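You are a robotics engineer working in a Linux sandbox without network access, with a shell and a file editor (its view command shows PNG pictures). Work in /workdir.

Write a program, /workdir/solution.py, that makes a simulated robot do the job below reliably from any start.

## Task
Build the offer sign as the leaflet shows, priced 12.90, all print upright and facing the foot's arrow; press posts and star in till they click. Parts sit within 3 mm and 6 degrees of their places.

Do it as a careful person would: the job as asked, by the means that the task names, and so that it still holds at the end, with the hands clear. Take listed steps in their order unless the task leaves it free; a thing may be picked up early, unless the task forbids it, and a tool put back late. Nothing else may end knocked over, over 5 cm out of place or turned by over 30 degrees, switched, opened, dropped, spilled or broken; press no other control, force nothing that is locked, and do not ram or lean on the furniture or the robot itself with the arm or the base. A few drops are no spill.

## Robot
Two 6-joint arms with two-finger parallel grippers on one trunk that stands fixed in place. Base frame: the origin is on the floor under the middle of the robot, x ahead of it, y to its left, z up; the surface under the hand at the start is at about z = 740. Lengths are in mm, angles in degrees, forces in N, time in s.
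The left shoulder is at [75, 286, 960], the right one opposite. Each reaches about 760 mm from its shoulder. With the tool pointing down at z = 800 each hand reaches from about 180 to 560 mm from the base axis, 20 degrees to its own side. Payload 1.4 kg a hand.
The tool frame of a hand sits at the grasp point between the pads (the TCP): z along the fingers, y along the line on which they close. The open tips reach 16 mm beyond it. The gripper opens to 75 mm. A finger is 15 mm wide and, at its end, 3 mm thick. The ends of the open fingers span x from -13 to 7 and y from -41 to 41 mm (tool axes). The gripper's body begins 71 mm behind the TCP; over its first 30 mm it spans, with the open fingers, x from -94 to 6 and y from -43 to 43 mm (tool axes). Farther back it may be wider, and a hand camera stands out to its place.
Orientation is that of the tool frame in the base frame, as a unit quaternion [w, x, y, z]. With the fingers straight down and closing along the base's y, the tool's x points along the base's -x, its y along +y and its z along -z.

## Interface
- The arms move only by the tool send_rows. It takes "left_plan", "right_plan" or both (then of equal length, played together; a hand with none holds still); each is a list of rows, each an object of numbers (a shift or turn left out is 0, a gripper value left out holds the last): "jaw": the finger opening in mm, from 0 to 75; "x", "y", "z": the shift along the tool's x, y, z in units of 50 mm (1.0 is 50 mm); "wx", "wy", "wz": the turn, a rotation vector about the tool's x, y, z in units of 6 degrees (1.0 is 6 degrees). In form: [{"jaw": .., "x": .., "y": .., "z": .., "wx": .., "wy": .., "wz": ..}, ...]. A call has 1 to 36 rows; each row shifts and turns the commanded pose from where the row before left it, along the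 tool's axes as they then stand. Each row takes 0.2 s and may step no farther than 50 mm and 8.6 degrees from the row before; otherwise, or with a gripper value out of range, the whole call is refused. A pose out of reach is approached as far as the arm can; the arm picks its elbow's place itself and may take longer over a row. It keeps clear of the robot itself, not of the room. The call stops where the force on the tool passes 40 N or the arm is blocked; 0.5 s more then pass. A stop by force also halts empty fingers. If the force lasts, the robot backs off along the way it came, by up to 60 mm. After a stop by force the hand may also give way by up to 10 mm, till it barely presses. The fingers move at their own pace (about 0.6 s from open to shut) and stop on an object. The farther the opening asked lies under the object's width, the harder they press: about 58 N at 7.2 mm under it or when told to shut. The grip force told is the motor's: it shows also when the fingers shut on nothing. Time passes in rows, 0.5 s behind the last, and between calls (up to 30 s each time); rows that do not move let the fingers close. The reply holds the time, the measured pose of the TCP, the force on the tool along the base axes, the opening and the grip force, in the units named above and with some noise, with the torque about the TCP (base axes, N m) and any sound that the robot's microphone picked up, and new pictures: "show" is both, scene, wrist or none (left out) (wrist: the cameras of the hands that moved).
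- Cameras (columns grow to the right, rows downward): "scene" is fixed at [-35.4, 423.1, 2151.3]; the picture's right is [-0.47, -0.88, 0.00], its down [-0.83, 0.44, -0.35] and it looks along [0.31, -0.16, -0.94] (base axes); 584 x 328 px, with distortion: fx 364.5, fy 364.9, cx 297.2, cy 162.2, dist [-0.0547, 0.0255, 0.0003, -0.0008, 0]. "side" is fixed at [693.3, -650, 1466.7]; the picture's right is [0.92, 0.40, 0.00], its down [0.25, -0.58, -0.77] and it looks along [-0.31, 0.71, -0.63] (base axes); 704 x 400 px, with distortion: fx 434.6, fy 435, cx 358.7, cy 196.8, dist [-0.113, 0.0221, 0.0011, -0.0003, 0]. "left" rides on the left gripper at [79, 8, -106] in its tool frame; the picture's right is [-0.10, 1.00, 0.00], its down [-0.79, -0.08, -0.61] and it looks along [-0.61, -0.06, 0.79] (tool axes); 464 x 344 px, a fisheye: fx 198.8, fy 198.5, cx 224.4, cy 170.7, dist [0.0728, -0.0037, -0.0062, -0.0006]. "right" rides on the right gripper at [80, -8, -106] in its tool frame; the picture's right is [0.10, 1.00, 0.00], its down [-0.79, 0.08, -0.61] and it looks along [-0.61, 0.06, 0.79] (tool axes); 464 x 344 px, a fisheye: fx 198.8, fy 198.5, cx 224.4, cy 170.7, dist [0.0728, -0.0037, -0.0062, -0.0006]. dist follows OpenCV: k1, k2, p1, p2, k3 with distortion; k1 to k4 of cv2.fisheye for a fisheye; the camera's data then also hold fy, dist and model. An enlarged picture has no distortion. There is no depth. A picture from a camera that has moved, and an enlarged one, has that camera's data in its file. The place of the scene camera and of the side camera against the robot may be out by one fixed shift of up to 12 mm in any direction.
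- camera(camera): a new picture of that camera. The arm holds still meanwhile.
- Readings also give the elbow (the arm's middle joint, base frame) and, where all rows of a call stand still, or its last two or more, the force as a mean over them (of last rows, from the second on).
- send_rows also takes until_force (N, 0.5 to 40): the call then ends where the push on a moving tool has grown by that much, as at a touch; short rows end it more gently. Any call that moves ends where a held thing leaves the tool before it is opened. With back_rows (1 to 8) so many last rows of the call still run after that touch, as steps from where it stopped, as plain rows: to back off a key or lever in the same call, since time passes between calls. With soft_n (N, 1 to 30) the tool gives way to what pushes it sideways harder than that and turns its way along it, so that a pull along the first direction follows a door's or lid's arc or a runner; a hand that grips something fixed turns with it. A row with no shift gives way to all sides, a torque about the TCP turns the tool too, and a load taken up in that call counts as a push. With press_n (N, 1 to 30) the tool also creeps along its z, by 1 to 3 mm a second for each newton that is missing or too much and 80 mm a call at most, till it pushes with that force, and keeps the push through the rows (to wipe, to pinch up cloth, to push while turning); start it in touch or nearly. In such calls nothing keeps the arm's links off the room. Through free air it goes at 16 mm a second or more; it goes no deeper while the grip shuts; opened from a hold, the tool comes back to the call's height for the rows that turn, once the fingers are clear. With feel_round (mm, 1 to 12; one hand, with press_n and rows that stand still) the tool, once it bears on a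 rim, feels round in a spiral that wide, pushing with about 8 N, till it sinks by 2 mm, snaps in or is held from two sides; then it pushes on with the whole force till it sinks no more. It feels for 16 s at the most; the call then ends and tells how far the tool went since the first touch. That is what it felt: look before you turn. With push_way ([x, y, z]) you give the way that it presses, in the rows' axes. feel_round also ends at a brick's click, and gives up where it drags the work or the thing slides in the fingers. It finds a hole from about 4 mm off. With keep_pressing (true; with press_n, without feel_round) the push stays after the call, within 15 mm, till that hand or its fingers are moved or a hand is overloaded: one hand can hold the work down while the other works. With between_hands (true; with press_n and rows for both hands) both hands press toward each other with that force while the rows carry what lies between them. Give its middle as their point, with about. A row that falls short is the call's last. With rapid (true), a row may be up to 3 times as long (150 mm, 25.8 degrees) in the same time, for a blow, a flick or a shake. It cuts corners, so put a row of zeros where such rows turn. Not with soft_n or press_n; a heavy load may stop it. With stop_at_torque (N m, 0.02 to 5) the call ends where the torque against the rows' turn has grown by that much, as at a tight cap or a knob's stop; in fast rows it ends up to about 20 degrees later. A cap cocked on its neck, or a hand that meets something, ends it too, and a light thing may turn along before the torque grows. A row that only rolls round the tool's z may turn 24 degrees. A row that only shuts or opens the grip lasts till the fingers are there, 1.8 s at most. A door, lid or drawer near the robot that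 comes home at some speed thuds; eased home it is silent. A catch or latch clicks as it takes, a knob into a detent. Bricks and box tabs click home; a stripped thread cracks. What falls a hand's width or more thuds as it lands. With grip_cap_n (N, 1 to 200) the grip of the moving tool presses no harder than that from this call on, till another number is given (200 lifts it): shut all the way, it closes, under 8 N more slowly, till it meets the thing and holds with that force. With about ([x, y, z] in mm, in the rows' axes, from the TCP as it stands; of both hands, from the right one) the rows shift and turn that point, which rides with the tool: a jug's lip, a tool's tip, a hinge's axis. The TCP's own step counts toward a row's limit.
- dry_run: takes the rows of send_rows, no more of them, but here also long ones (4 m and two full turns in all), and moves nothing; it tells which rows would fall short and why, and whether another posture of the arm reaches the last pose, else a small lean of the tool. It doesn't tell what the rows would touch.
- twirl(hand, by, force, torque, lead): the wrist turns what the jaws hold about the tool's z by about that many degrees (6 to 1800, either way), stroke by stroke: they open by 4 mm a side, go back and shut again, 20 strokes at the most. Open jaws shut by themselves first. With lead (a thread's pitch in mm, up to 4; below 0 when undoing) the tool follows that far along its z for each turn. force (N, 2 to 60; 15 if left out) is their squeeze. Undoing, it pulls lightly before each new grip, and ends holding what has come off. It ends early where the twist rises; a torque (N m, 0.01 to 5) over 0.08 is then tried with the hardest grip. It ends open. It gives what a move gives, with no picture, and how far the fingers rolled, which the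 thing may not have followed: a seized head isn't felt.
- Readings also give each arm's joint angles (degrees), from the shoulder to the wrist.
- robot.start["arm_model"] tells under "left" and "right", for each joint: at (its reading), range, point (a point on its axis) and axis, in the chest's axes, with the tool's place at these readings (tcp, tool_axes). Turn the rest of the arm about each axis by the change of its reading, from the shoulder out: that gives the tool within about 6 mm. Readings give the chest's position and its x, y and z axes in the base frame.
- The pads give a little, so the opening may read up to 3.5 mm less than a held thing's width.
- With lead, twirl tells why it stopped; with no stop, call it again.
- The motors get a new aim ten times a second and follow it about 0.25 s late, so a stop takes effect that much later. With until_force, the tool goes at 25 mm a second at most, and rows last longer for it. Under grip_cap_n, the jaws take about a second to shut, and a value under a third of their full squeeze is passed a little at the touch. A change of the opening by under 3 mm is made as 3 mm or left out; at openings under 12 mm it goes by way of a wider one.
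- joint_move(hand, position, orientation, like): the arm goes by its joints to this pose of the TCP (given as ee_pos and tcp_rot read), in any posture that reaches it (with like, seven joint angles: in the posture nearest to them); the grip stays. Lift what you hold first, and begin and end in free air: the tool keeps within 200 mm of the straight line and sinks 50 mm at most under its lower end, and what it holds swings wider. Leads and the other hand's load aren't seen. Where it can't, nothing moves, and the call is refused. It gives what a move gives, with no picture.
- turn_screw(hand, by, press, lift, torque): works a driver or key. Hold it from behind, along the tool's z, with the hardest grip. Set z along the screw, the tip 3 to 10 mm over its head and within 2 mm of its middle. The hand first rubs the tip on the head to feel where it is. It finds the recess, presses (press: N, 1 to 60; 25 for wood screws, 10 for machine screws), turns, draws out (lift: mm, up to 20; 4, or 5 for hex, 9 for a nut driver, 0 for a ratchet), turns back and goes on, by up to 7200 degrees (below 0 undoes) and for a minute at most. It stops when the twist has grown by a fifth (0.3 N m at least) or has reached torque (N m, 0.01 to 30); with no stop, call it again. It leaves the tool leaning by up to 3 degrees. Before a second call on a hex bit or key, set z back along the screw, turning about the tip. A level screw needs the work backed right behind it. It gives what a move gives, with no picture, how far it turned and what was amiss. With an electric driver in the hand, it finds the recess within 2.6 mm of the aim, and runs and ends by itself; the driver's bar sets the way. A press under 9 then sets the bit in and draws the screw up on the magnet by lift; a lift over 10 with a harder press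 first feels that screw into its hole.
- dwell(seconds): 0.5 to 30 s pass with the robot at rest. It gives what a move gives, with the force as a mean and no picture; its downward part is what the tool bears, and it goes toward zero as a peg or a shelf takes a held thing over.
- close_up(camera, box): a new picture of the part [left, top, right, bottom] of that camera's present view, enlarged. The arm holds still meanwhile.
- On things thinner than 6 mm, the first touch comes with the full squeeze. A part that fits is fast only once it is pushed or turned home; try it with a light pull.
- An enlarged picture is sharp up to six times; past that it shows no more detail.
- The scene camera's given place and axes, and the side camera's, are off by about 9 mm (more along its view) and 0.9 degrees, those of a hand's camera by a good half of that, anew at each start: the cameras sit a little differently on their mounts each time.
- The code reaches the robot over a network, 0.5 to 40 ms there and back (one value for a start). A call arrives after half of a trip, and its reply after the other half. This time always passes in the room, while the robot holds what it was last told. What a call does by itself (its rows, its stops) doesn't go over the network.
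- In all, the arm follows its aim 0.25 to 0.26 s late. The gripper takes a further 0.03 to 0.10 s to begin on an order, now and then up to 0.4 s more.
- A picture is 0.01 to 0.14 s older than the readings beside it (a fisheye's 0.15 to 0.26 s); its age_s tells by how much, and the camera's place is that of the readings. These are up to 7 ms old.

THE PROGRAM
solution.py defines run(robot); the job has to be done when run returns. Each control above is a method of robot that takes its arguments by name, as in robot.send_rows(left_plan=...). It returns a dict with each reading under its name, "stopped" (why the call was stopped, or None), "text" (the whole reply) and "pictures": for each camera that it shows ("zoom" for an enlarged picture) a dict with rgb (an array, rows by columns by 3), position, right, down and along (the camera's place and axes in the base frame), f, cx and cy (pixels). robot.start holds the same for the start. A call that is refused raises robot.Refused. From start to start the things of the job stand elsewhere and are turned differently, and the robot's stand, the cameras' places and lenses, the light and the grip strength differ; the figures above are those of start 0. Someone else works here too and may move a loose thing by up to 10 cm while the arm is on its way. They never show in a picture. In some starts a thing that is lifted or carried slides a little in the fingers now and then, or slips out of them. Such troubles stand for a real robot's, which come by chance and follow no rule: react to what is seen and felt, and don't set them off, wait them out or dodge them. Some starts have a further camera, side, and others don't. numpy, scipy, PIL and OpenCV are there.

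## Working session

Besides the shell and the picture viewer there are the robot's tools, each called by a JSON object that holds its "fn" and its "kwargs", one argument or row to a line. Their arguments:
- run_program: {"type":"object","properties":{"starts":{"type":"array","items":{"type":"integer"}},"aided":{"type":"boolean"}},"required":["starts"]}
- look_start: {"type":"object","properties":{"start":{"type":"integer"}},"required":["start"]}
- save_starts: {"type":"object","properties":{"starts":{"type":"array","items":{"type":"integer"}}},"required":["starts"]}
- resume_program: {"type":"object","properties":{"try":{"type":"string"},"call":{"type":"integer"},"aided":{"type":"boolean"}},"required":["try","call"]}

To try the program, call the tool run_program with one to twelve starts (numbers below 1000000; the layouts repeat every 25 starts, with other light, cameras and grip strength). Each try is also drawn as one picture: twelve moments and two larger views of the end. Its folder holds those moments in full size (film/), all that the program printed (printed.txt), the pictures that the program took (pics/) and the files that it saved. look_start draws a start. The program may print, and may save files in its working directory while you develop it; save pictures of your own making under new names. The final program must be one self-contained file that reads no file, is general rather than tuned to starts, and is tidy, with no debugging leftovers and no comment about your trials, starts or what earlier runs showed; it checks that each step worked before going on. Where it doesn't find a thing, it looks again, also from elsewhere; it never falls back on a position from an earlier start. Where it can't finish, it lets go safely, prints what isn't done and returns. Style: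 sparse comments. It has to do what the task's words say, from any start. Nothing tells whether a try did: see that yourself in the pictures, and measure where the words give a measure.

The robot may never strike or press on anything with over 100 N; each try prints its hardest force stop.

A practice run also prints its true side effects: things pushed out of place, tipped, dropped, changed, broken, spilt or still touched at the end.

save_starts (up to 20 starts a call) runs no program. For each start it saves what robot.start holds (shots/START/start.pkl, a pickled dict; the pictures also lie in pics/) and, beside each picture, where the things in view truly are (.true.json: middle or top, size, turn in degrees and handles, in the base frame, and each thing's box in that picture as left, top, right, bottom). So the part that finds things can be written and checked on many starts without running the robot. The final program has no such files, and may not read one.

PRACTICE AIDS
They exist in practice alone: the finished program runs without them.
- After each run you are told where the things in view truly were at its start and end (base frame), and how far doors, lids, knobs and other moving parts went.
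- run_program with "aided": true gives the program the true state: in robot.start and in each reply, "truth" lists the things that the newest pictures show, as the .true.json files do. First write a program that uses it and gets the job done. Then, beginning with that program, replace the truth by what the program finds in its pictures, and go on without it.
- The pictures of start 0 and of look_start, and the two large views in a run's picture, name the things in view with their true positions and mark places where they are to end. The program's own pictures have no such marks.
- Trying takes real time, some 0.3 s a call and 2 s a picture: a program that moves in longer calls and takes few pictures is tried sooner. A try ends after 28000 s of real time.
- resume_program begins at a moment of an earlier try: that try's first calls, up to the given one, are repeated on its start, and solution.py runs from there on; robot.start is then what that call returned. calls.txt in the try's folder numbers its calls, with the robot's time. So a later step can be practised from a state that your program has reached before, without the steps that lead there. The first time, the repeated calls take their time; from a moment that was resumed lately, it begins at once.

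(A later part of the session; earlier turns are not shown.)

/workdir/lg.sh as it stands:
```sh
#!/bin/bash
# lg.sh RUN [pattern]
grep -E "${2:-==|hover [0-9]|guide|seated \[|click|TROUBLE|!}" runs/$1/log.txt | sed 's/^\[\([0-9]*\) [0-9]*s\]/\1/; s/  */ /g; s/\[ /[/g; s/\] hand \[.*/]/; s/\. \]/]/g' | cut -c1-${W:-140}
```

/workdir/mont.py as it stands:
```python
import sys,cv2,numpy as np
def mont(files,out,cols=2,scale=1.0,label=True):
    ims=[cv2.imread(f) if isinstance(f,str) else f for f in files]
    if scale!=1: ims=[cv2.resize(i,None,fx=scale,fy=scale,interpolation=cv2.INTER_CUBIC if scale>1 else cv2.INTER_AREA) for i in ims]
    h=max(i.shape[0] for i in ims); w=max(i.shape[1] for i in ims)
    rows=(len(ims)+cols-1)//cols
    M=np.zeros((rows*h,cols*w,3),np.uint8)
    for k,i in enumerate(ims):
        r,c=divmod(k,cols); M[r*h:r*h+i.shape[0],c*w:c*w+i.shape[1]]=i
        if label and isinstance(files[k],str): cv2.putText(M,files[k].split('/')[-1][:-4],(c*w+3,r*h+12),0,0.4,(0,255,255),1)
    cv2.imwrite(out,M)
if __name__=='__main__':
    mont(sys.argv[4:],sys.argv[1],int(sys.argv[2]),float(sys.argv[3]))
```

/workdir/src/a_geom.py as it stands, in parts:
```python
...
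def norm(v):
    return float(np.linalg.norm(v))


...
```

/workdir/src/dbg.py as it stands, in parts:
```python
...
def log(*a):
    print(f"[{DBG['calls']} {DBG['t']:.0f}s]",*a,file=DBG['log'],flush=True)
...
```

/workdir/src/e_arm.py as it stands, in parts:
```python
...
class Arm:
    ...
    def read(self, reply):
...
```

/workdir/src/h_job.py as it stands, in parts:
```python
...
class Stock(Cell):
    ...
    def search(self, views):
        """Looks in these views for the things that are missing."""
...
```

{"fn": "run_program", "kwargs": {
  "starts": [1,2,3,6,8,12],
  "aided": true
}}

```text
start 1: the program ran to its end; ended at 2013 s after 1191 calls; force stops 0; side effects: none; picture: runs/039_start1/film.png
truly, at the start (base frame, mm): sign foot middle [463.0, 50.0, 757.0], turned 78.0 degrees; name slat middle [522.0, 376.0, 769.0], turned -77.0 degrees; header slat middle [575.0, 389.0, 769.0], turned -77.0 degrees; price cassette middle [359.0, 323.0, 778.0], turned -77.0 degrees; figure nine tile middle [477.0, -215.0, 780.0], turned -87.0 degrees; figure one tile middle [484.0, -355.0, 780.0], turned -87.0 degrees; figure zero tile middle [541.0, -212.0, 780.0], turned -87.0 degrees; figure two tile middle [544.0, -281.0, 780.0], turned -87.0 degrees; top rail middle [314.0, 8.0, 749.0], turned -104.0 degrees; sign post middle [703.0, -273.0, 846.0], turned -127.0 degrees; sign post middle [751.0, -208.0, 846.0], turned -127.0 degrees; sale star middle [468.0, 363.0, 788.0], turned -77.0 degrees; figure five tile middle [481.0, -285.0, 780.0], turned -87.0 degrees; tile block middle [513.0, -283.0, 751.0], turned -87.0 degrees; figure seven tile middle [548.0, -351.0, 780.0], turned -87.0 degrees; slat block middle [522.0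, 376.0, 750.0], turned -77.0 degrees
truly, at the end (base frame, mm): sign foot middle [405.0, 3.0, 757.0], turned 166.0 degrees; name slat middle [405.0, 3.0, 795.0], turned 166.0 degrees; header slat middle [404.0, 3.0, 913.0], turned 166.0 degrees; price cassette middle [405.0, 4.0, 854.0], turned 166.0 degrees; figure nine tile middle [381.0, 9.0, 856.0], turned 166.0 degrees; figure one tile middle [469.0, -13.0, 856.0], turned 166.0 degrees; figure zero tile middle [340.0, 20.0, 856.0], turned 166.0 degrees; figure two tile middle [428.0, -3.0, 856.0], turned 166.0 degrees; top rail middle [406.0, 3.0, 945.0], turned -14.0 degrees; sign post middle [302.0, 29.0, 851.0], turned -13.0 degrees; sign post middle [508.0, -23.0, 851.0], turned -14.0 degrees; sale star middle [406.0, 3.0, 983.0], turned 166.0 degrees
[253 478s] DROP post [ 509.6 -113.3  894.9]
[518 957s] DROP tile [ 480.4 -133.6  894.6]
[984 1669s] DROP top rail [ 379.2 -158.6  917.6]
[1181 1989s] DONE

start 2: the program ran to its end; ended at 1926 s after 1089 calls; force stops 0; side effects: none; picture: runs/039_start2/film.png
truly, at the start (base frame, mm): sign foot middle [467.0, 113.0, 757.0], turned 90.0 degrees; name slat middle [504.0, 426.0, 769.0], turned -100.0 degrees; header slat middle [558.0, 416.0, 769.0], turned -100.0 degrees; price cassette middle [357.0, 371.0, 778.0], turned -90.0 degrees; figure nine tile middle [443.0, -175.0, 780.0], turned -77.0 degrees; figure one tile middle [475.0, -311.0, 780.0], turned -77.0 degrees; figure zero tile middle [505.0, -160.0, 780.0], turned -77.0 degrees; figure two tile middle [521.0, -228.0, 780.0], turned -77.0 degrees; top rail middle [331.0, 98.0, 749.0], turned 79.0 degrees; sign post middle [669.0, -281.0, 846.0], turned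 -89.0 degrees; sign post middle [668.0, -201.0, 846.0], turned -89.0 degrees; sale star middle [449.0, 435.0, 788.0], turned -100.0 degrees; end cap middle [349.0, -632.0, 751.0], turned -178.0 degrees; end cap middle [409.0, -632.0, 751.0], turned -178.0 degrees; figure five tile middle [459.0, -243.0, 780.0], turned -77.0 degrees; figure seven tile middle [537.0, -296.0, 780.0], turned -77.0 degrees
truly, at the end (base frame, mm): sign foot middle [361.0, 60.0, 757.0], turned 127.0 degrees; name slat middle [361.0, 60.0, 795.0], turned 127.0 degrees; header slat middle [361.0, 60.0, 913.0], turned 127.0 degrees; price cassette middle [361.0, 59.0, 854.0], turned 127.0 degrees; figure nine tile middle [347.0, 79.0, 856.0], turned 127.0 degrees; figure one tile middle [401.0, 6.0, 856.0], turned 127.0 degrees; figure zero tile middle [322.0, 113.0, 856.0], turned 127.0 degrees; figure two tile middle [376.0, 40.0, 856.0], turned 127.0 degrees; top rail middle [362.0, 59.0, 945.0], turned 127.0 degrees; sign post middle [425.0, -26.0, 851.0], turned -53.0 degrees; sign post middle [298.0, 145.0, 851.0], turned -53.0 degrees; sale star middle [511.0, 259.0, 743.0], turned -114.0 degrees
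[281 545s] DROP name slat [407.6 172.4 947.4]
[533 969s] DROP tile [492.2 -94.2 968.9]
[840 1496s] DROP star [464.3 286.3 914.2]
[1085 1920s] GAVE UP the star has fallen and is not to be found

start 3: the program ran to its end; ended at 1041 s after 567 calls; force stops 5, the hardest at 40 N; side effects: none; picture: runs/039_start3/film.png
truly, at the start (base frame, mm): sign foot middle [529.0, 158.0, 757.0], turned -24.0 degrees; name slat middle [547.0, 434.0, 769.0], turned -70.0 degrees; header slat middle [598.0, 452.0, 769.0], turned -70.0 degrees; price cassette middle [378.0, 407.0, 778.0], turned -76.0 degrees; figure nine tile middle [400.0, -184.0, 780.0], turned -79.0 degrees; figure one tile middle [427.0, -322.0, 780.0], turned -79.0 degrees; figure zero tile middle [463.0, -172.0, 780.0], turned -79.0 degrees; figure two tile middle [476.0, -241.0, 780.0], turned -79.0 degrees; top rail middle [637.0, -144.0, 749.0], turned -106.0 degrees; sign post middle [737.0, -314.0, 846.0], turned -99.0 degrees; sign post middle [749.0, -235.0, 846.0], turned -99.0 degrees; sale star middle [495.0, 415.0, 788.0], turned -70.0 degrees; figure five tile middle [413.0, -253.0, 780.0], turned -79.0 degrees; tile block middle [445.0, -247.0, 751.0], turned -79.0 degrees; figure seven tile middle [490.0, -309.0, 780.0], turned -79.0 degrees
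truly, at the end (base frame, mm): sign foot middle [412.0, 56.0, 757.0], turned -88.0 degrees; name slat middle [412.0, 56.0, 795.0], turned -88.0 degrees; header slat middle [555.0, 128.0, 761.0], turned -78.0 degrees; price cassette middle [411.0, 57.0, 854.0], turned -88.0 degrees; figure nine tile middle [413.0, 33.0, 856.0], turned -88.0 degrees; figure one tile middle [409.0, 124.0, 856.0], turned -87.0 degrees; figure zero tile middle [414.0, -9.0, 856.0], turned -88.0 degrees; figure two tile middle [409.0, 80.0, 856.0], turned -88.0 degrees; top rail middle [637.0, -144.0, 749.0], turned -106.0 degrees; sign post middle [408.0, 162.0, 851.0], turned -88.0 degrees; sign post middle [416.0, -50.0, 851.0], turned -88.0 degrees; sale star middle [495.0, 415.0, 788.0], turned -70.0 degrees
[550 1011s] GAVE UP the right arm was stopped: stopped in row 2 (left hand): the force on the tool passed its limit at 40 N (the readings are from after the stop); the commanded pose is now the measured one
While leaving off: the left arm was stopped: stopped in row 6 (left hand): the force on the tool passed its limit at 40 N (the readings are from after the stop); the commanded pose is now the measured one

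start 6: the program ran to its end; ended at 657 s after 358 calls; force stops 0; side effects: none; picture: runs/039_start6/film.png
truly, at the start (base frame, mm): sign foot middle [546.0, -121.0, 757.0], turned 163.0 degrees; name slat middle [554.0, 270.0, 769.0], turned -94.0 degrees; header slat middle [609.0, 267.0, 769.0], turned -94.0 degrees; price cassette middle [436.0, 280.0, 778.0], turned -95.0 degrees; figure nine tile middle [425.0, -261.0, 780.0], turned -92.0 degrees; figure one tile middle [419.0, -401.0, 780.0], turned -92.0 degrees; figure zero tile middle [488.0, -264.0, 780.0], turned -92.0 degrees; figure two tile middle [485.0, -334.0, 780.0], turned -92.0 degrees; top rail middle [526.0, 63.0, 749.0], turned 8.0 degrees; sign post middle [643.0, -470.0, 846.0], turned -129.0 degrees; sign post middle [693.0, -408.0, 846.0], turned -129.0 degrees; sale star middle [499.0, 274.0, 788.0], turned -94.0 degrees; figure five tile middle [422.0, -331.0, 780.0], turned -92.0 degrees; figure seven tile middle [482.0, -404.0, 780.0], turned -92.0 degrees; slat block middle [554.0, 270.0, 750.0], turned -94.0 degrees; tile block middle [454.0, -332.0, 751.0], turned -92.0 degrees
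truly, at the end (base frame, mm): sign foot middle [438.0, 23.0, 757.0], turned -73.0 degrees; name slat middle [479.0, 76.0, 751.0], turned -72.0 degrees; header slat middle [609.0, 267.0, 769.0], turned -94.0 degrees; price cassette middle [436.0, 280.0, 778.0], turned -95.0 degrees; figure nine tile middle [425.0, -261.0, 780.0], turned -92.0 degrees; figure one tile middle [419.0, -401.0, 780.0], turned -92.0 degrees; figure zero tile middle [488.0, -264.0, 780.0], turned -92.0 degrees; figure two tile middle [485.0, -334.0, 780.0], turned -92.0 degrees; top rail middle [561.0, 466.0, 749.0], turned 0.0 degrees; sign post middle [407.0, 124.0, 851.0], turned -73.0 degrees; sign post middle [470.0, -78.0, 851.0], turned -73.0 degrees; sale star middle [499.0, 274.0, 788.0], turned -94.0 degrees
[281 524s] DROP name slat [489.8 132.3 943.6]
[354 652s] GAVE UP no hand can take up the name slat

start 8: the program ran to its end; ended at 690 s after 472 calls; force stops 1, the hardest at 40 N; side effects: none; picture: runs/039_start8/film.png
truly, at the start (base frame, mm): sign foot middle [487.0, -2.0, 757.0], turned 169.0 degrees; name slat middle [461.0, 335.0, 769.0], turned -84.0 degrees; header slat middle [515.0, 341.0, 769.0], turned -84.0 degrees; price cassette middle [346.0, 300.0, 778.0], turned -89.0 degrees; figure nine tile middle [342.0, -193.0, 780.0], turned -101.0 degrees; figure one tile middle [315.0, -331.0, 780.0], turned -101.0 degrees; figure zero tile middle [405.0, -205.0, 780.0], turned -101.0 degrees; figure two tile middle [391.0, -274.0, 780.0], turned -101.0 degrees; top rail middle [281.0, 301.0, 749.0], turned 95.0 degrees; sign post middle [568.0, -335.0, 846.0], turned -90.0 degrees; sign post middle [568.0, -255.0, 846.0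], turned -90.0 degrees; sale star middle [406.0, 329.0, 788.0], turned -84.0 degrees; figure five tile middle [329.0, -262.0, 780.0], turned -101.0 degrees; tile block middle [360.0, -268.0, 751.0], turned -101.0 degrees; figure seven tile middle [378.0, -343.0, 780.0], turned -101.0 degrees; post block middle [568.0, -295.0, 757.0], turned -90.0 degrees
truly, at the end (base frame, mm): sign foot middle [422.0, 61.0, 757.0], turned 161.0 degrees; name slat middle [461.0, 335.0, 769.0], turned -84.0 degrees; header slat middle [515.0, 341.0, 769.0], turned -84.0 degrees; price cassette middle [346.0, 300.0, 778.0], turned -89.0 degrees; figure nine tile middle [342.0, -193.0, 780.0], turned -101.0 degrees; figure one tile middle [315.0, -331.0, 780.0], turned -101.0 degrees; figure zero tile middle [405.0, -205.0, 780.0], turned -101.0 degrees; figure two tile middle [391.0, -274.0, 780.0], turned -101.0 degrees; top rail middle [281.0, 301.0, 749.0], turned 95.0 degrees; sign post middle [491.0, 2.0, 861.0], turned -24.0 degrees; sign post middle [322.0, 96.0, 851.0], turned -19.0 degrees; sale star middle [406.0, 329.0, 788.0], turned -84.0 degrees
[461 666s] GAVE UP the right arm was stopped: stopped in row 1 (right hand): the force on the tool passed its limit at 40 N (the readings are from after the stop); the commanded pose is now the measured one

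start 12: the program ran to its end; ended at 1194 s after 714 calls; force stops 0; side effects: none; picture: runs/039_start12/film.png
truly, at the start (base frame, mm): sign foot middle [723.0, -119.0, 757.0], turned 173.0 degrees; name slat middle [495.0, 272.0, 769.0], turned -85.0 degrees; header slat middle [550.0, 278.0, 769.0], turned -85.0 degrees; price cassette middle [376.0, 324.0, 778.0], turned -95.0 degrees; figure nine tile middle [385.0, -121.0, 780.0], turned -89.0 degrees; figure one tile middle [388.0, -261.0, 780.0], turned -89.0 degrees; figure zero tile middle [449.0, -120.0, 780.0], turned -89.0 degrees; figure two tile middle [450.0, -190.0, 780.0], turned -89.0 degrees; top rail middle [399.0, 44.0, 749.0], turned 173.0 degrees; sign post middle [590.0, -434.0, 846.0], turned -64.0 degrees; sign post middle [555.0, -362.0, 846.0], turned -64.0 degrees; sale star middle [441.0, 267.0, 788.0], turned -85.0 degrees; figure five tile middle [386.0, -191.0, 780.0], turned -89.0 degrees; tile block middle [418.0, -191.0, 751.0], turned -89.0 degrees; figure seven tile middle [452.0, -260.0, 780.0], turned -89.0 degrees; slat block middle [495.0, 272.0, 750.0], turned -85.0 degrees
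truly, at the end (base frame, mm): sign foot middle [399.0, 49.0, 757.0], turned 160.0 degrees; name slat middle [399.0, 49.0, 795.0], turned 160.0 degrees; header slat middle [399.0, 49.0, 913.0], turned 161.0 degrees; price cassette middle [399.0, 49.0, 854.0], turned 160.0 degrees; figure nine tile middle [377.0, 57.0, 856.0], turned 161.0 degrees; figure one tile middle [462.0, 28.0, 856.0], turned 160.0 degrees; figure zero tile middle [337.0, 73.0, 856.0], turned 160.0 degrees; figure two tile middle [422.0, 41.0, 856.0], turned 160.0 degrees; top rail middle [398.0, 50.0, 945.0], turned 160.0 degrees; sign post middle [499.0, 14.0, 851.0], turned -20.0 degrees; sign post middle [299.0, 85.0, 851.0], turned -19.0 degrees; sale star middle [398.0, 50.0, 983.0], turned 161.0 degrees
[705 1171s] DONE
```

```bash
cd /workdir; W=150 ./lg.sh 039_start8 '==|foot goal|TROUBLE|!|press|seated \[|guide|in hand|hover [0-9]|shut|lifted' | sed -n 1,75p
```

```text
66 foot goal [417.5 50. 160]
75 shut 35.9 [0.6 -0.2 -1.2 -0.1 0.2 0.2]
81 ! send_rows stopped in row 5 (left hand): the arm was blocked; the commanded pose is now the measured one []
81 TROUBLE the left arm was stopped: stopped in row 5 (left hand): the arm was blocked; the commanded pose is now the measured one
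97 foot goal None
97 == post right m24 x0 z145 yaw90 p15 r0 s0 [1. -1.]
105 shut 23.7 [0.4 0.1 1.1 -0.1 0.1 -0.2]
107 lifted 23.7
108 in hand [0.5 -0.1 0. -0.5 -0.2 0.2]
114 in hand [0.6 -0.5 0.4 -0.3 -0.2 0.1]
120 hover 6 miss 0.4 seen [-1.2 0.7 1] at [-5.3 -3.4 -4.4]
121 guide -3 1 1 0 0 0 1.5 [-4.5 -4. 2.3] [8.1 6.2 0.2]
122 guide -6 0 1 0 1 1 2 [1.7 -0.3 7.9] [7.8 5.7 0.1]
123 guide -7 0 0 0 0.8 0.8 2.5 [0.3 -0.8 10.4] [-0.2 -0. -0.1]
124 guide -22 0 0 0 0 0 3 [0.7 -1.3 19.4] [0.4 -0.1 -0.2]
125 press 8 [0. 2.5 1.6 1.2 0.1 0] False
126 press 13 [0. 4.1 2.6 1.9 0.1 0] False
127 press 17 [0. 5.4 3.4 2.5 0.2 -0] False
128 ! send_rows None ['heard: snap']
128 press 20 [0. 6.4 4. 3. 0.3 -0] True
134 seated [0.1 0.1 -0. -0.3 0.2 -0] [0.1 0.1 -0. -0.3 0.2 -0]
134 == post right m24 x0 z145 yaw90 p30 r0 s0 [-1. -1.]
144 shut 23.7 [-0.3 -0.1 0.6 0.1 0.2 -0.2]
146 lifted 23.7
147 in hand [-0.4 -0.8 1.6 -0.8 0.2 0.1]
154 in hand [1.5 -13.5 -5.6 -5.1 -0.5 0.3]
163 TROUBLE the post is not where it was
176 == post right m24 x0 z145 yaw90 p30 r0 s0 [-1. -1.]
182 in hand [2.5 -23.8 -46.3 -4.7 -0.6 1.1]
191 hover 6 miss 2.3 seen [1.4 -2.5 9.8] at [-0.6 -5.9 5.8]
200 TROUBLE the post is not where it was
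212 == post right m24 x0 z145 yaw90 p30 r0 s0 [-1. -1.]
218 in hand [6.1 -27.2 -45.1 -5.2 -1.5 1.3]
227 hover 6 miss 1.1 seen [-2.2 1.9 -0.7] at [-5.6 -3. -4.9]
236 hover 6 miss 1.1 seen [1.8 -1.4 0.1] at [-3.2 -5.8 -7.4]
242 hover 6 miss 0.6 seen [-0.9 0.6 -0.1] at [-4.2 -3.1 -5.2]
243 guide -3 1 1 0 0 0 1.5 [-6.5 -6.6 1.3] [8.4 -6.4 -0.1]
244 guide -6 0 1 0 1 1 2 [0.8 1.8 2.4] [8. -6.1 -0.3]
245 guide -6 0 1 0 1 1 2 [4.7 6.1 7.8] [7.2 -5.5 -0.1]
250 in hand [13.6 -3.7 -47.2 1.7 -4.1 2]
259 hover 6 miss 3.7 seen [-0.2 1.3 -0.8] at [-2.3 -2.2 -1.4]
268 hover 6 miss 1.6 seen [1.2 -1.1 0.4] at [-3.8 -5.7 -7.7]
277 hover 6 miss 0.5 seen [0.5 -0. -0.2] at [-3.4 -3.9 -5.4]
278 guide -3 1 1 0 0 0 1.5 [-4.1 -3.7 0.9] [8.1 -6.4 0.1]
279 guide -6 0 1 0 1 1 2 [0.7 7.1 6.6] [7.1 -6. -0.1]
284 in hand [14. 5.8 -47.2 4.6 -4.3 2.1]
289 hover 6 miss 0.5 seen [-0.6 1.2 -0.4] at [-5.1 -3.1 -6.1]
290 guide -3 1 1 0 0 0 1.5 [-3.6 -3.9 2] [8.1 -6.3 0.1]
291 guide -6 0 1 0 1 1 2 [1.4 8. 6.2] [7. -6. -0.3]
296 in hand [14.3 17. -46.4 8.1 -4.4 2.2]
305 hover 6 miss 5.1 seen [0.5 1.1 0.3] at [-1.9 -0.8 1.8]
314 hover 6 miss 1.6 seen [-0.6 3.4 -0] at [-3.4 -0.8 -4.4]
323 hover 6 miss 6.6 seen [1.3 0.2 0.5] at [1.8 0.5 -0.6]
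324 guide -3 1 1 0 0 0 1.5 [-2.5 -3.4 7.6] [8.1 -5.9 0.1]
325 guide -6 0 1 0 1 1 2 [0.1 7.5 8.4] [7.1 -6.4 0.4]
328 TROUBLE the post does not go in
340 == post right m24 x0 z145 yaw90 p30 r0 s0 [-1. -1.]
347 in hand [14.1 25.7 -44.8 11.1 -4.4 1.9]
356 hover 6 miss 37.7 seen [7.2 -1. 1.6] at [26.2 26.4 21.3]
365 hover 6 miss 38.2 seen [5.8 1.8 0.6] at [23.9 29.3 21.3]
374 hover 6 miss 40.1 seen [4.3 6.6 0.4] at [22.3 32. 21.2]
375 guide -3 1 1 0 0 0 1.5 [3. 0.7 1.8] [7.3 -5. -0.3]
376 guide -6 0 1 0 1 1 2 [23.5 30.9 20.9] [3.2 -2.5 -0.5]
381 in hand [1.5 9.7 -46.2 6.1 -0.4 0.5]
390 hover 6 miss 1.0 seen [0.6 -2.7 -0.4] at [-3.5 -5.5 -4.8]
399 hover 6 miss 2.0 seen [-1. 12.5 1.2] at [-4. 9.7 -6.7]
408 hover 6 miss 1.9 seen [1. -1. 0.3] at [-3.2 -4.4 -2.6]
409 guide -3 1 1 0 0 0 1.5 [-3.4 -1.8 2.2] [7.7 -6.1 -0.1]
410 guide -6 0 1 0 1 1 2 [3.6 11.3 9.1] [6.5 -5.6 -0.5]
415 in hand [3.6 16.2 -47.4 7.7 -1.1 0.8]
424 hover 6 miss 1.9 seen [-0.8 -0.3 -1.3] at [-5.5 -4.1 -6.3]
432 hover 6 miss 0.6 seen [-0. 0.4 0.1] at [-4. -4.2 -7.1]
433 guide -3 1 1 0 0 0 1.5 [0.5 -0.5 8.6] [7.5 -5.4 -0.1]
434 guide -6 0 1 0 1 1 2 [0.5 3.9 8.9] [7.3 -6. -0.3]
435 guide -7 0 0 0 0.8 0.8 2.5 [10.6 18.9 8] [2.6 -2.8 0.2]
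```

```bash
cd /workdir; sed -n '/^\[134 /,/^\[182 /p' runs/039_start8/log.txt | cut -c1-170 | head -40; ls runs/039_start8/o_* | sed -n 52,75p | xargs -n1 basename | tr '\n' ' '
```

```text
[134 259s]   fit#36 seated d6.6 foot 71/65 slatb 73/53 names 39/39 post 78/77 top  81/81 pricc 36/36
[134 259s] seated [ 0.1  0.1 -0.  -0.3  0.2 -0. ] [ 0.1  0.1 -0.  -0.3  0.2 -0. ]
[134 259s] == post right m24 x0 z145 yaw90 p30 r0 s0 [-1. -1.]
[139 272s]   fit#38 near d2.5 postb 88/84 post 74/71
[141 274s]   fit#39 close d3.8 post 80/74
[143 277s] grasp miss [ 0.1  0.   0.6 -0.   0.4 -0. ]
[144 278s] shut 23.7 [-0.3 -0.1  0.6  0.1  0.2 -0.2]
[146 283s] lifted 23.7
[147 283s]   fit#40 held d1.9 postb 73/73 post 74/74
[147 283s]     guesses [21.1 15.7  3.1  2.7  2.6  2.2 16.4  3.5]
[147 283s] in hand [-0.4 -0.8  1.6 -0.8  0.2  0.1]
[154 299s]   fit#41 hover d7.4 leaf 57/57 foot 80/69 slatb 70/70 post 33/20 top  75/75 pricc 61/61
[154 299s]     guesses [-54.7 -61.7 -80.2 -78.6 -64.4]
[154 299s] in hand [  1.5 -13.5  -5.6  -5.1  -0.5   0.3]
[155 304s]    glide miss right [11.8  0.6 11.5] want [ 29.9  32.8  79.   27.8 -26.  -31.2] q [ 29.8  32.4  78.1  26.2 -24.6 -31.7] lead [ 0.1 -0.8  0.5  0.6 -2.6  1.2] bi
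[163 308s]   fit#43 mouth d7.7 foot 71/62 post 19/18
[163 308s]   fit#45 mouth d2.6 foot 82/73 post 19/19
[163 308s] TROUBLE the post is not where it was
[176 330s]   fit#47 stock d2.3 leaf 67/58 foot 69/68 slatb 85/85 names 80/80 heads 50/50 star 34/34 tileb 78/57 tile 58/56 tile 56/56 tile 59/59 tile 60/60 tile 58/58 til
[176 330s] == post right m24 x0 z145 yaw90 p30 r0 s0 [-1. -1.]
[182 343s]   fit#50 hover d5.2 leaf 48/48 foot 82/77 slatb 76/69 names 54/54 heads 44/44 star 68/68 post 47/32 pricc 65/60 postb 79/79
o_052_mouth_right.jpg o_053_mouth_left.jpg o_054_mouth_right.jpg o_055_mouth_left.jpg o_056_mouth_right.jpg o_057_mouth_left.jpg o_058_mouth_right.jpg o_059_mouth_left.jpg o_060_stock_scene.jpg o_061_stock_scene.jpg o_062_stock_scene.jpg o_063_hover_right.jpg o_064_hover_left.jpg o_065_mouth_right.jpg o_066_mouth_left.jpg o_067_mouth_right.jpg o_068_mouth_left.jpg o_069_mouth_right.jpg o_070_mouth_left.jpg o_071_hover_right.jpg o_072_hover_left.jpg o_073_hover_right.jpg o_074_hover_left.jpg o_075_mouth_right.jpg 
```

```bash
cd /workdir; R=runs/039_start8; python3 mont.py v/m.png 3 0.72 $R/o_040* $R/o_041* $R/o_042* $R/o_043* $R/o_044* $R/o_051*; ls $R/o_04[0-4]* $R/o_051*
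```

```text
runs/039_start8/o_040_held_right.jpg
runs/039_start8/o_041_hover_right.jpg
runs/039_start8/o_042_hover_left.jpg
runs/039_start8/o_043_mouth_right.jpg
runs/039_start8/o_044_mouth_left.jpg
runs/039_start8/o_051_hover_left.jpg
```

View /workdir/v/m.png

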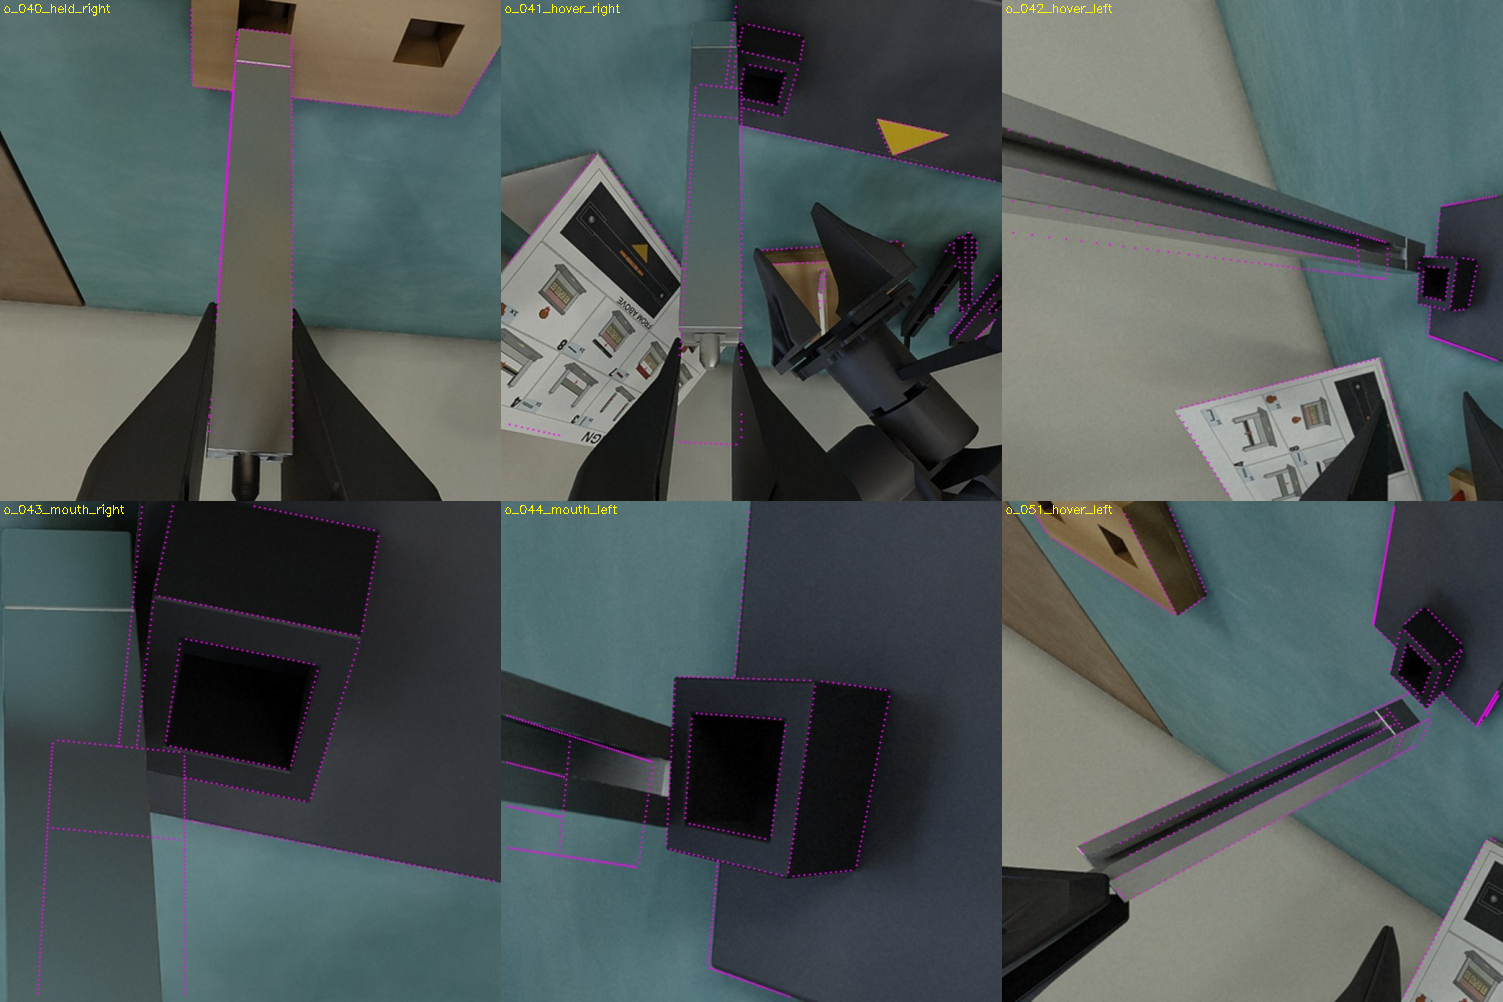

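```bash
cd /workdir; python3 - <<'EOF'
import re,glob,numpy as np,collections
D=collections.defaultdict(list)
for f in glob.glob('runs/037_start*/log.txt')+glob.glob('runs/039_start*/log.txt'):
    L=open(f).read().splitlines(); part='?'
    for i,l in enumerate(L):
        m=re.search(r'== (\w+)',l)
        if m and m[1] not in('lift','pass'): part=m[1]
        if 'guesses' in l:
            v=[float(x) for x in re.findall(r'-?\d+\.?\d*',l.split('guesses')[1])]; tag=L[i-1].split()[3]
            D[part,tag].append(max(v))
for k,v in sorted(D.items()):
    if k[1] in('held','hover','seated'): print(k,len(v),np.percentile(v,[0,5,25,50,90]).round())
EOF
W=170 ./lg.sh 039_start3 '==|TROUBLE|!|hunt|found|which way|holds|in hand|shut|lifted|stock' | tail -32
```

```text
('?', 'held') 11 [11. 11. 13. 14. 20.]
('header', 'held') 11 [ 3.  4.  7.  8. 12.]
('header', 'hover') 14 [ 3.  4.  8. 14. 22.]
('header', 'seated') 1 [-4. -4. -4. -4. -4.]
('name', 'held') 14 [11. 11. 13. 14. 16.]
('name', 'hover') 12 [ 8. 10. 14. 18. 22.]
('name', 'seated') 12 [2. 3. 4. 5. 6.]
('post', 'held') 32 [ 6.  7.  9. 10. 19.]
('post', 'hover') 35 [-55. -36.  18.  22.  29.]
('post', 'seated') 18 [10. 14. 19. 23. 33.]
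('price', 'held') 12 [23. 29. 46. 50. 55.]
('price', 'hover') 12 [26. 34. 52. 66. 82.]
('price', 'seated') 12 [21. 29. 38. 48. 53.]
('star', 'held') 10 [12. 13. 20. 28. 32.]
('star', 'hover') 9 [26. 28. 38. 44. 59.]
('tile', 'held') 51 [-2. 11. 15. 16. 21.]
('tile', 'hover') 51 [-9. -1. 10. 17. 24.]
('tile', 'seated') 9 [-19.  -9.   7.  15.  29.]
('top', 'held') 12 [ 6.  6. 12. 23. 36.]
('top', 'hover') 10 [20. 20. 24. 28. 50.]
307 in hand [0.1 -0.3 0.8 -0.2 -0. -0.3]
324 == tile right m20 x7 z58 yaw180 p25 r0 s0 [-1. -1.]
336 shut 4.0 [0.1 0.3 1.3 -0.3 0.3 -0.2]
338 lifted 4.0
339 in hand [-1.4 0.1 0.1 0.2 -0.5 0.2]
345 in hand [-0.3 -0. 1.7 0.1 0.4 0.3]
380 == tile right m23 x-7 z59 yaw180 p12 r0 s0 [1. -1.]
389 shut 4.0 [0.1 0.2 -0.1 0.3 0.3 -0.2]
391 lifted 4.0
392 in hand [-4. -0.1 -2. -0.1 0.1 0.2]
398 in hand [-3.2 -0.2 0.6 -0.2 0.4 0.2]
428 == tile right m21 x7 z59 yaw180 p12 r0 s0 [1. -1.]
438 shut 4.0 [0.1 -0.1 1. 0.1 -0.2 0.1]
440 lifted 4.0
441 in hand [-1. 0.1 -0.1 0.1 -0.9 0.1]
447 in hand [-0.2 0.1 1.4 0.1 -0.4 0.1]
477 == tile right m26 x0 z59 yaw180 p12 r0 s0 [-1. -1.]
486 shut 4.0 [-0.3 0.2 -0.5 0. 0.2 -0.1]
488 lifted 4.0
489 in hand [-2.2 0.1 -1.9 0.1 -0.7 0.1]
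496 in hand [-0.8 0.1 0.2 0.1 0.4 -0]
518 == header slat left m20 x0 z32 yaw-0 p20 r6 s0 [-1. 0.]
535 shut 3.8 [-5.8 2.9 -14.6 -0.4 -0.3 -0.2]
537 ! send_rows stopped in row 26 (left hand): the force on the tool passed its limit at 40 N (the readings are from after the stop); the commanded pose is now the measur
537 TROUBLE the left arm was stopped: stopped in row 26 (left hand): the force on the tool passed its limit at 40 N (the readings are from after the stop); the commanded 
543 ! send_rows stopped in row 12 (left hand): the force on the tool passed its limit at 40 N (the readings are from after the stop); the commanded pose is now the measur
543 TROUBLE the left arm was stopped: stopped in row 12 (left hand): the force on the tool passed its limit at 40 N (the readings are from after the stop); the commanded 
549 ! send_rows stopped in row 7 (left hand): the force on the tool passed its limit at 40 N (the readings are from after the stop); the commanded pose is now the measure
549 TROUBLE the left arm was stopped: stopped in row 7 (left hand): the force on the tool passed its limit at 40 N (the readings are from after the stop); the commanded p
550 ! send_rows stopped in row 2 (left hand): the force on the tool passed its limit at 40 N (the readings are from after the stop); the commanded pose is now the measure
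550 TROUBLE the right arm was stopped: stopped in row 2 (left hand): the force on the tool passed its limit at 40 N (the readings are from after the stop); the commanded 
554 ! send_rows stopped in row 6 (left hand): the force on the tool passed its limit at 40 N (the readings are from after the stop); the commanded pose is now the measure
```

```bash
cd /workdir; sed -n '/^\[518 .*==/,/^\[543 /p' runs/039_start3/log.txt | cut -c1-230 | head -16; R=runs/039_start3; ls $R/o_* | tail -8; ls $R/film; python3 mont.py v/m.png 3 0.72 $(ls $R/o_*near* | tail -1) $(ls $R/o_*close* | tail -1) $(ls $R/o_*stock* | tail -1)
```

```text
[518 956s] == header slat left m20 x0 z32 yaw-0 p20 r6 s0 [-1.  0.]
[525 978s]   fit#120 near d6.9 leaf 39/39 foot 56/56 slatb 61/61 heads 63/63 star 55/54
[526 980s]    glide miss left [4.2 1.2 7.2] want [18.1 71.6 28.6 69.4 19.  88. ] q [18.  71.4 27.6 69.5 18.9 87.8] lead [ 0.3  1.3 -1.   0.6  0.   0.6] bias [-0.1  0.2 -0.3  0.5  0.   0. ]
[527 980s]   fit#121 close d1.6 slatb 10/5 heads 32/32
[531 984s]    glide miss left [-3.5 -0.9 -7.8] want [18.  70.3 36.5 62.7 19.  87.8] q [18.  71.1 36.5 63.  18.9 87.7] lead [ 0.  -0.3 -0.9  0.3  0.3 -0.2] bias [-0.1  0.2 -0.3  0.5  0.   0. ]
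[534 986s] grasp miss [ -4.8   6.  -11.2  -1.1  -0.2   0.5]
[535 988s] shut 3.8 [ -5.8   2.9 -14.6  -0.4  -0.3  -0.2]
[537 995s]    ! send_rows stopped in row 26 (left hand): the force on the tool passed its limit at 40 N (the readings are from after the stop); the commanded pose is now the measured one []
[537 995s] TROUBLE the left arm was stopped: stopped in row 26 (left hand): the force on the tool passed its limit at 40 N (the readings are from after the stop); the commanded pose is now the measured one
[543 1003s]    ! send_rows stopped in row 12 (left hand): the force on the tool passed its limit at 40 N (the readings are from after the stop); the commanded pose is now the measured one []
runs/039_start3/o_114_mouth_right.jpg
runs/039_start3/o_115_mouth_left.jpg
runs/039_start3/o_116_mouth_right.jpg
runs/039_start3/o_117_mouth_left.jpg
runs/039_start3/o_118_seated_right.jpg
runs/039_start3/o_119_seated_left.jpg
runs/039_start3/o_120_near_left.jpg
runs/039_start3/o_121_close_left.jpg
00_0s.png
01_40s.png
02_65s.png
03_105s.png
04_169s.png
05_219s.png
06_324s.png
07_413s.png
08_583s.png
09_821s.png
10_912s.png
11_1041s.png
```

View /workdir/v/m.png

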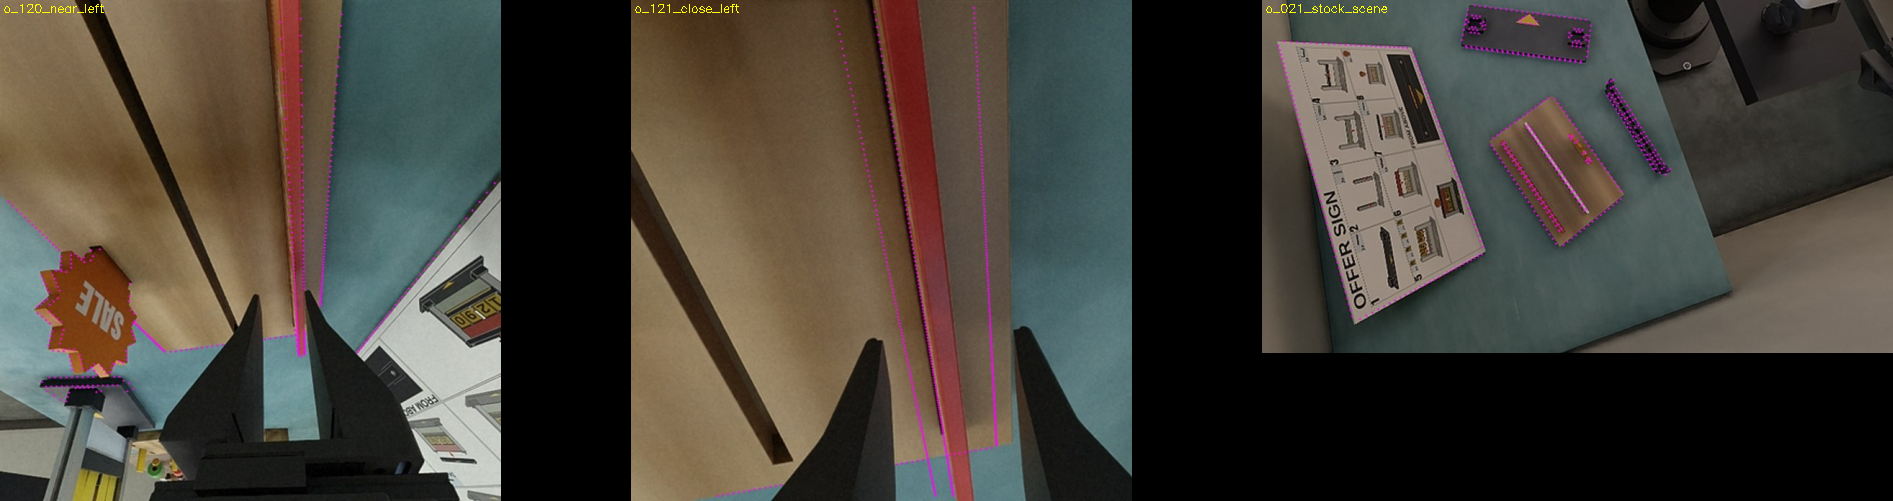

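```bash
cd /workdir; R=runs/039_start3; ls $R $R/pics | grep -v '^o_\|^ck_\|zoom' | head -20 | tr '\n' ' '; sed -n '530,545p' $R/calls.txt | cut -c1-260; python3 mont.py v/m.png 2 0.9 $R/film/10_912s.png $R/film/11_1041s.png
```

```text
runs/039_start3: calls.txt film film.png log.txt pics printed.txt solution.py  runs/039_start3/pics: 000_left.json 000_left.png 000_right.json 000_right.png 000_scene.json 000_scene.png 000_side.json 000_side.png 530 981.9 s send_rows
531 984.0 s send_rows
532 984.8 s send_rows
533 985.7 s send_rows
534 986.5 s send_rows
535 987.9 s send_rows
536 988.8 s send_rows
537 994.8 s send_rows
538 996.0 s send_rows
539 996.9 s send_rows
540 997.7 s joint_move
541 998.8 s send_rows
542 999.7 s send_rows
543 1002.6 s send_rows
544 1003.8 s send_rows
545 1004.7 s send_rows
```

View /workdir/v/m.png

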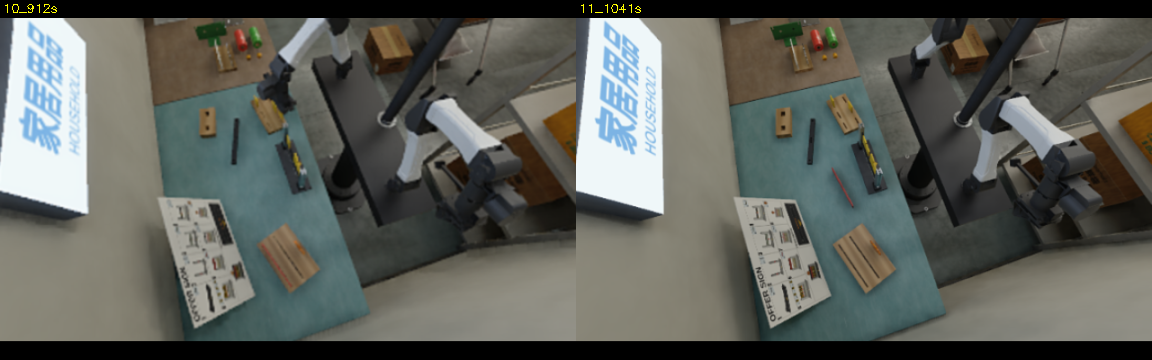

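```bash
cd /workdir; python3 - <<'EOF'
import re,glob,numpy as np,collections
out=[]
for f in glob.glob('runs/037_start*/log.txt')+glob.glob('runs/039_start*/log.txt'):
    part='?'
    for l in open(f):
        m=re.search(r'== (.{0,22})',l)
        if m: part=m[1]
        if '] shut' in l:
            v=[float(x) for x in re.findall(r'-?\d+\.?\d*',l.split('shut')[1])]; out.append((np.linalg.norm(v[1:4]),f[5:16],part,v[:4]))
print(len(out),np.percentile([o[0] for o in out],[50,75,90,97]).round(1))
for o in sorted(out)[-9:]: print(o[1:])
EOF
W=150 ./lg.sh 039_start2 'DROP|== lift|== pass|TROUBLE|!|hunt|found|which way|holds|lifted.*xx' | tail -32; W=150 ./lg.sh 039_start6 'DROP|== lift|== pass|TROUBLE|!|hunt|found|holds'
```

```text
198 [1.4 2.3 3.4 5.6]
('037_start2/', 'top rail left m20 x-30', [21.6, -5.0, 0.1, 0.3])
('037_start12', '?', [32.1, -4.0, 0.6, -3.2])
('037_start7/', 'header slat left m27 x', [4.2, 3.4, 1.4, 4.2])
('037_start9/', 'post right m22 x0 z95 ', [23.7, 4.9, 1.1, 2.9])
('039_start1/', 'lift right 64 m1 tilt ', [36.7, -5.1, -0.0, -2.8])
('039_start12', 'post right m24 x0 z145', [23.7, 3.4, 1.8, 5.0])
('037_start1/', '?', [30.0, 7.9, 0.6, -2.5])
('039_start1/', 'post right m19 x0 z120', [23.7, 7.9, -1.8, 2.5])
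('039_start3/', 'header slat left m20 x', [3.8, -5.8, 2.9, -14.6])
897 fit#218 found d0.0 
897 found -0.00 0.00 [-124. -788.3 742.5] up [-0. -10. -0.] true []
911 which way [0.] [0]
911 fit#224 found d0.0 
911 found -0.00 0.00 [-127.2 -744.2 742.5] up [-0. -10. -0.] true []
925 which way [0.] [0]
925 fit#230 found d0.0 
925 found -0.00 0.00 [-137.9 -802.3 742.5] up [-0. -10. -0.] true []
925 TROUBLE the star has fallen and is not to be found
963 hunt star ['-0.00', '-0.00', '-0.00', '-0.17'] place -0.80
977 which way [0.] [0]
977 fit#247 found d0.0 
977 found -0.00 0.00 [-125.6 -783.7 742.5] up [-0. -10. -0.] true []
991 which way [0.] [0]
991 fit#253 found d0.0 
991 found -0.00 0.00 [-140.9 -775.3 742.5] up [-0. -10. 0.] true []
1005 which way [0.] [0]
1005 fit#259 found d0.0 
1005 found -0.00 0.00 [-130.6 -787.9 742.5] up [-0. -10. -0.] true []
1005 TROUBLE the star has fallen and is not to be found
1043 hunt star ['-0.00', '-0.00', '-0.00', '-0.17'] place -0.81
1057 which way [-0.9] [0]
1057 fit#276 found d0.1 
1057 found -0.00 0.01 [-138. -821. 742.5] up [-0. -10. -0.] true []
1071 which way [0.] [0]
1071 fit#282 found d0.0 
1071 found -0.00 0.00 [-155.8 -784.7 742.5] up [-0. -10. -0.] true []
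1085 which way [-0.6] [0]
1085 fit#288 found d0.0 
1085 found -0.02 0.00 [88.2 -800.3 756.5] up [5. 8.3 2.4] true []
1085 TROUBLE the star has fallen and is not to be found
1085 GAVE UP the star has fallen and is not to be found
181 ! send_rows None ['heard: snap']
254 ! send_rows None ['heard: snap']
281 DROP name slat [489.8 132.3 943.6]
282 ! send_rows None ['heard: thud']
284 TROUBLE dropped on purpose
325 hunt name slat ['0.83', '0.77', '0.37', '0.37'] place -0.44
340 fit#77 found d3.7 names 57/33
340 found 0.88 0.57 [475.4 67.8 746.7] up [-0. 9.2 3.9] true [[479.0, 76.0, 751.0]]
340 TROUBLE no hand can take up the name slat
347 TROUBLE no hand can take up the name slat
354 TROUBLE no hand can take up the name slat
```

```bash
cd /workdir; R=runs/039_start2; ls $R/h_*; python3 mont.py v/m.png 1 1.0 $R/$(cd $R; ls h_*far* | sed -n 3p); python3 mont.py v/n.png 3 0.7 $(ls runs/039_start6/o_*found*|head -3)
```

```text
runs/039_start2/h_01_far.jpg
runs/039_start2/h_02_near.jpg
runs/039_start2/h_03_far.jpg
runs/039_start2/h_04_near.jpg
runs/039_start2/h_05_far.jpg
runs/039_start2/h_06_near.jpg
runs/039_start2/h_07_near.jpg
runs/039_start2/h_08_near.jpg
runs/039_start2/h_09_far.jpg
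runs/039_start2/h_10_near.jpg
runs/039_start2/h_11_near.jpg
runs/039_start2/h_12_near.jpg
runs/039_start2/h_13_far.jpg
runs/039_start2/h_14_near.jpg
runs/039_start2/h_15_near.jpg
runs/039_start2/h_16_near.jpg
```

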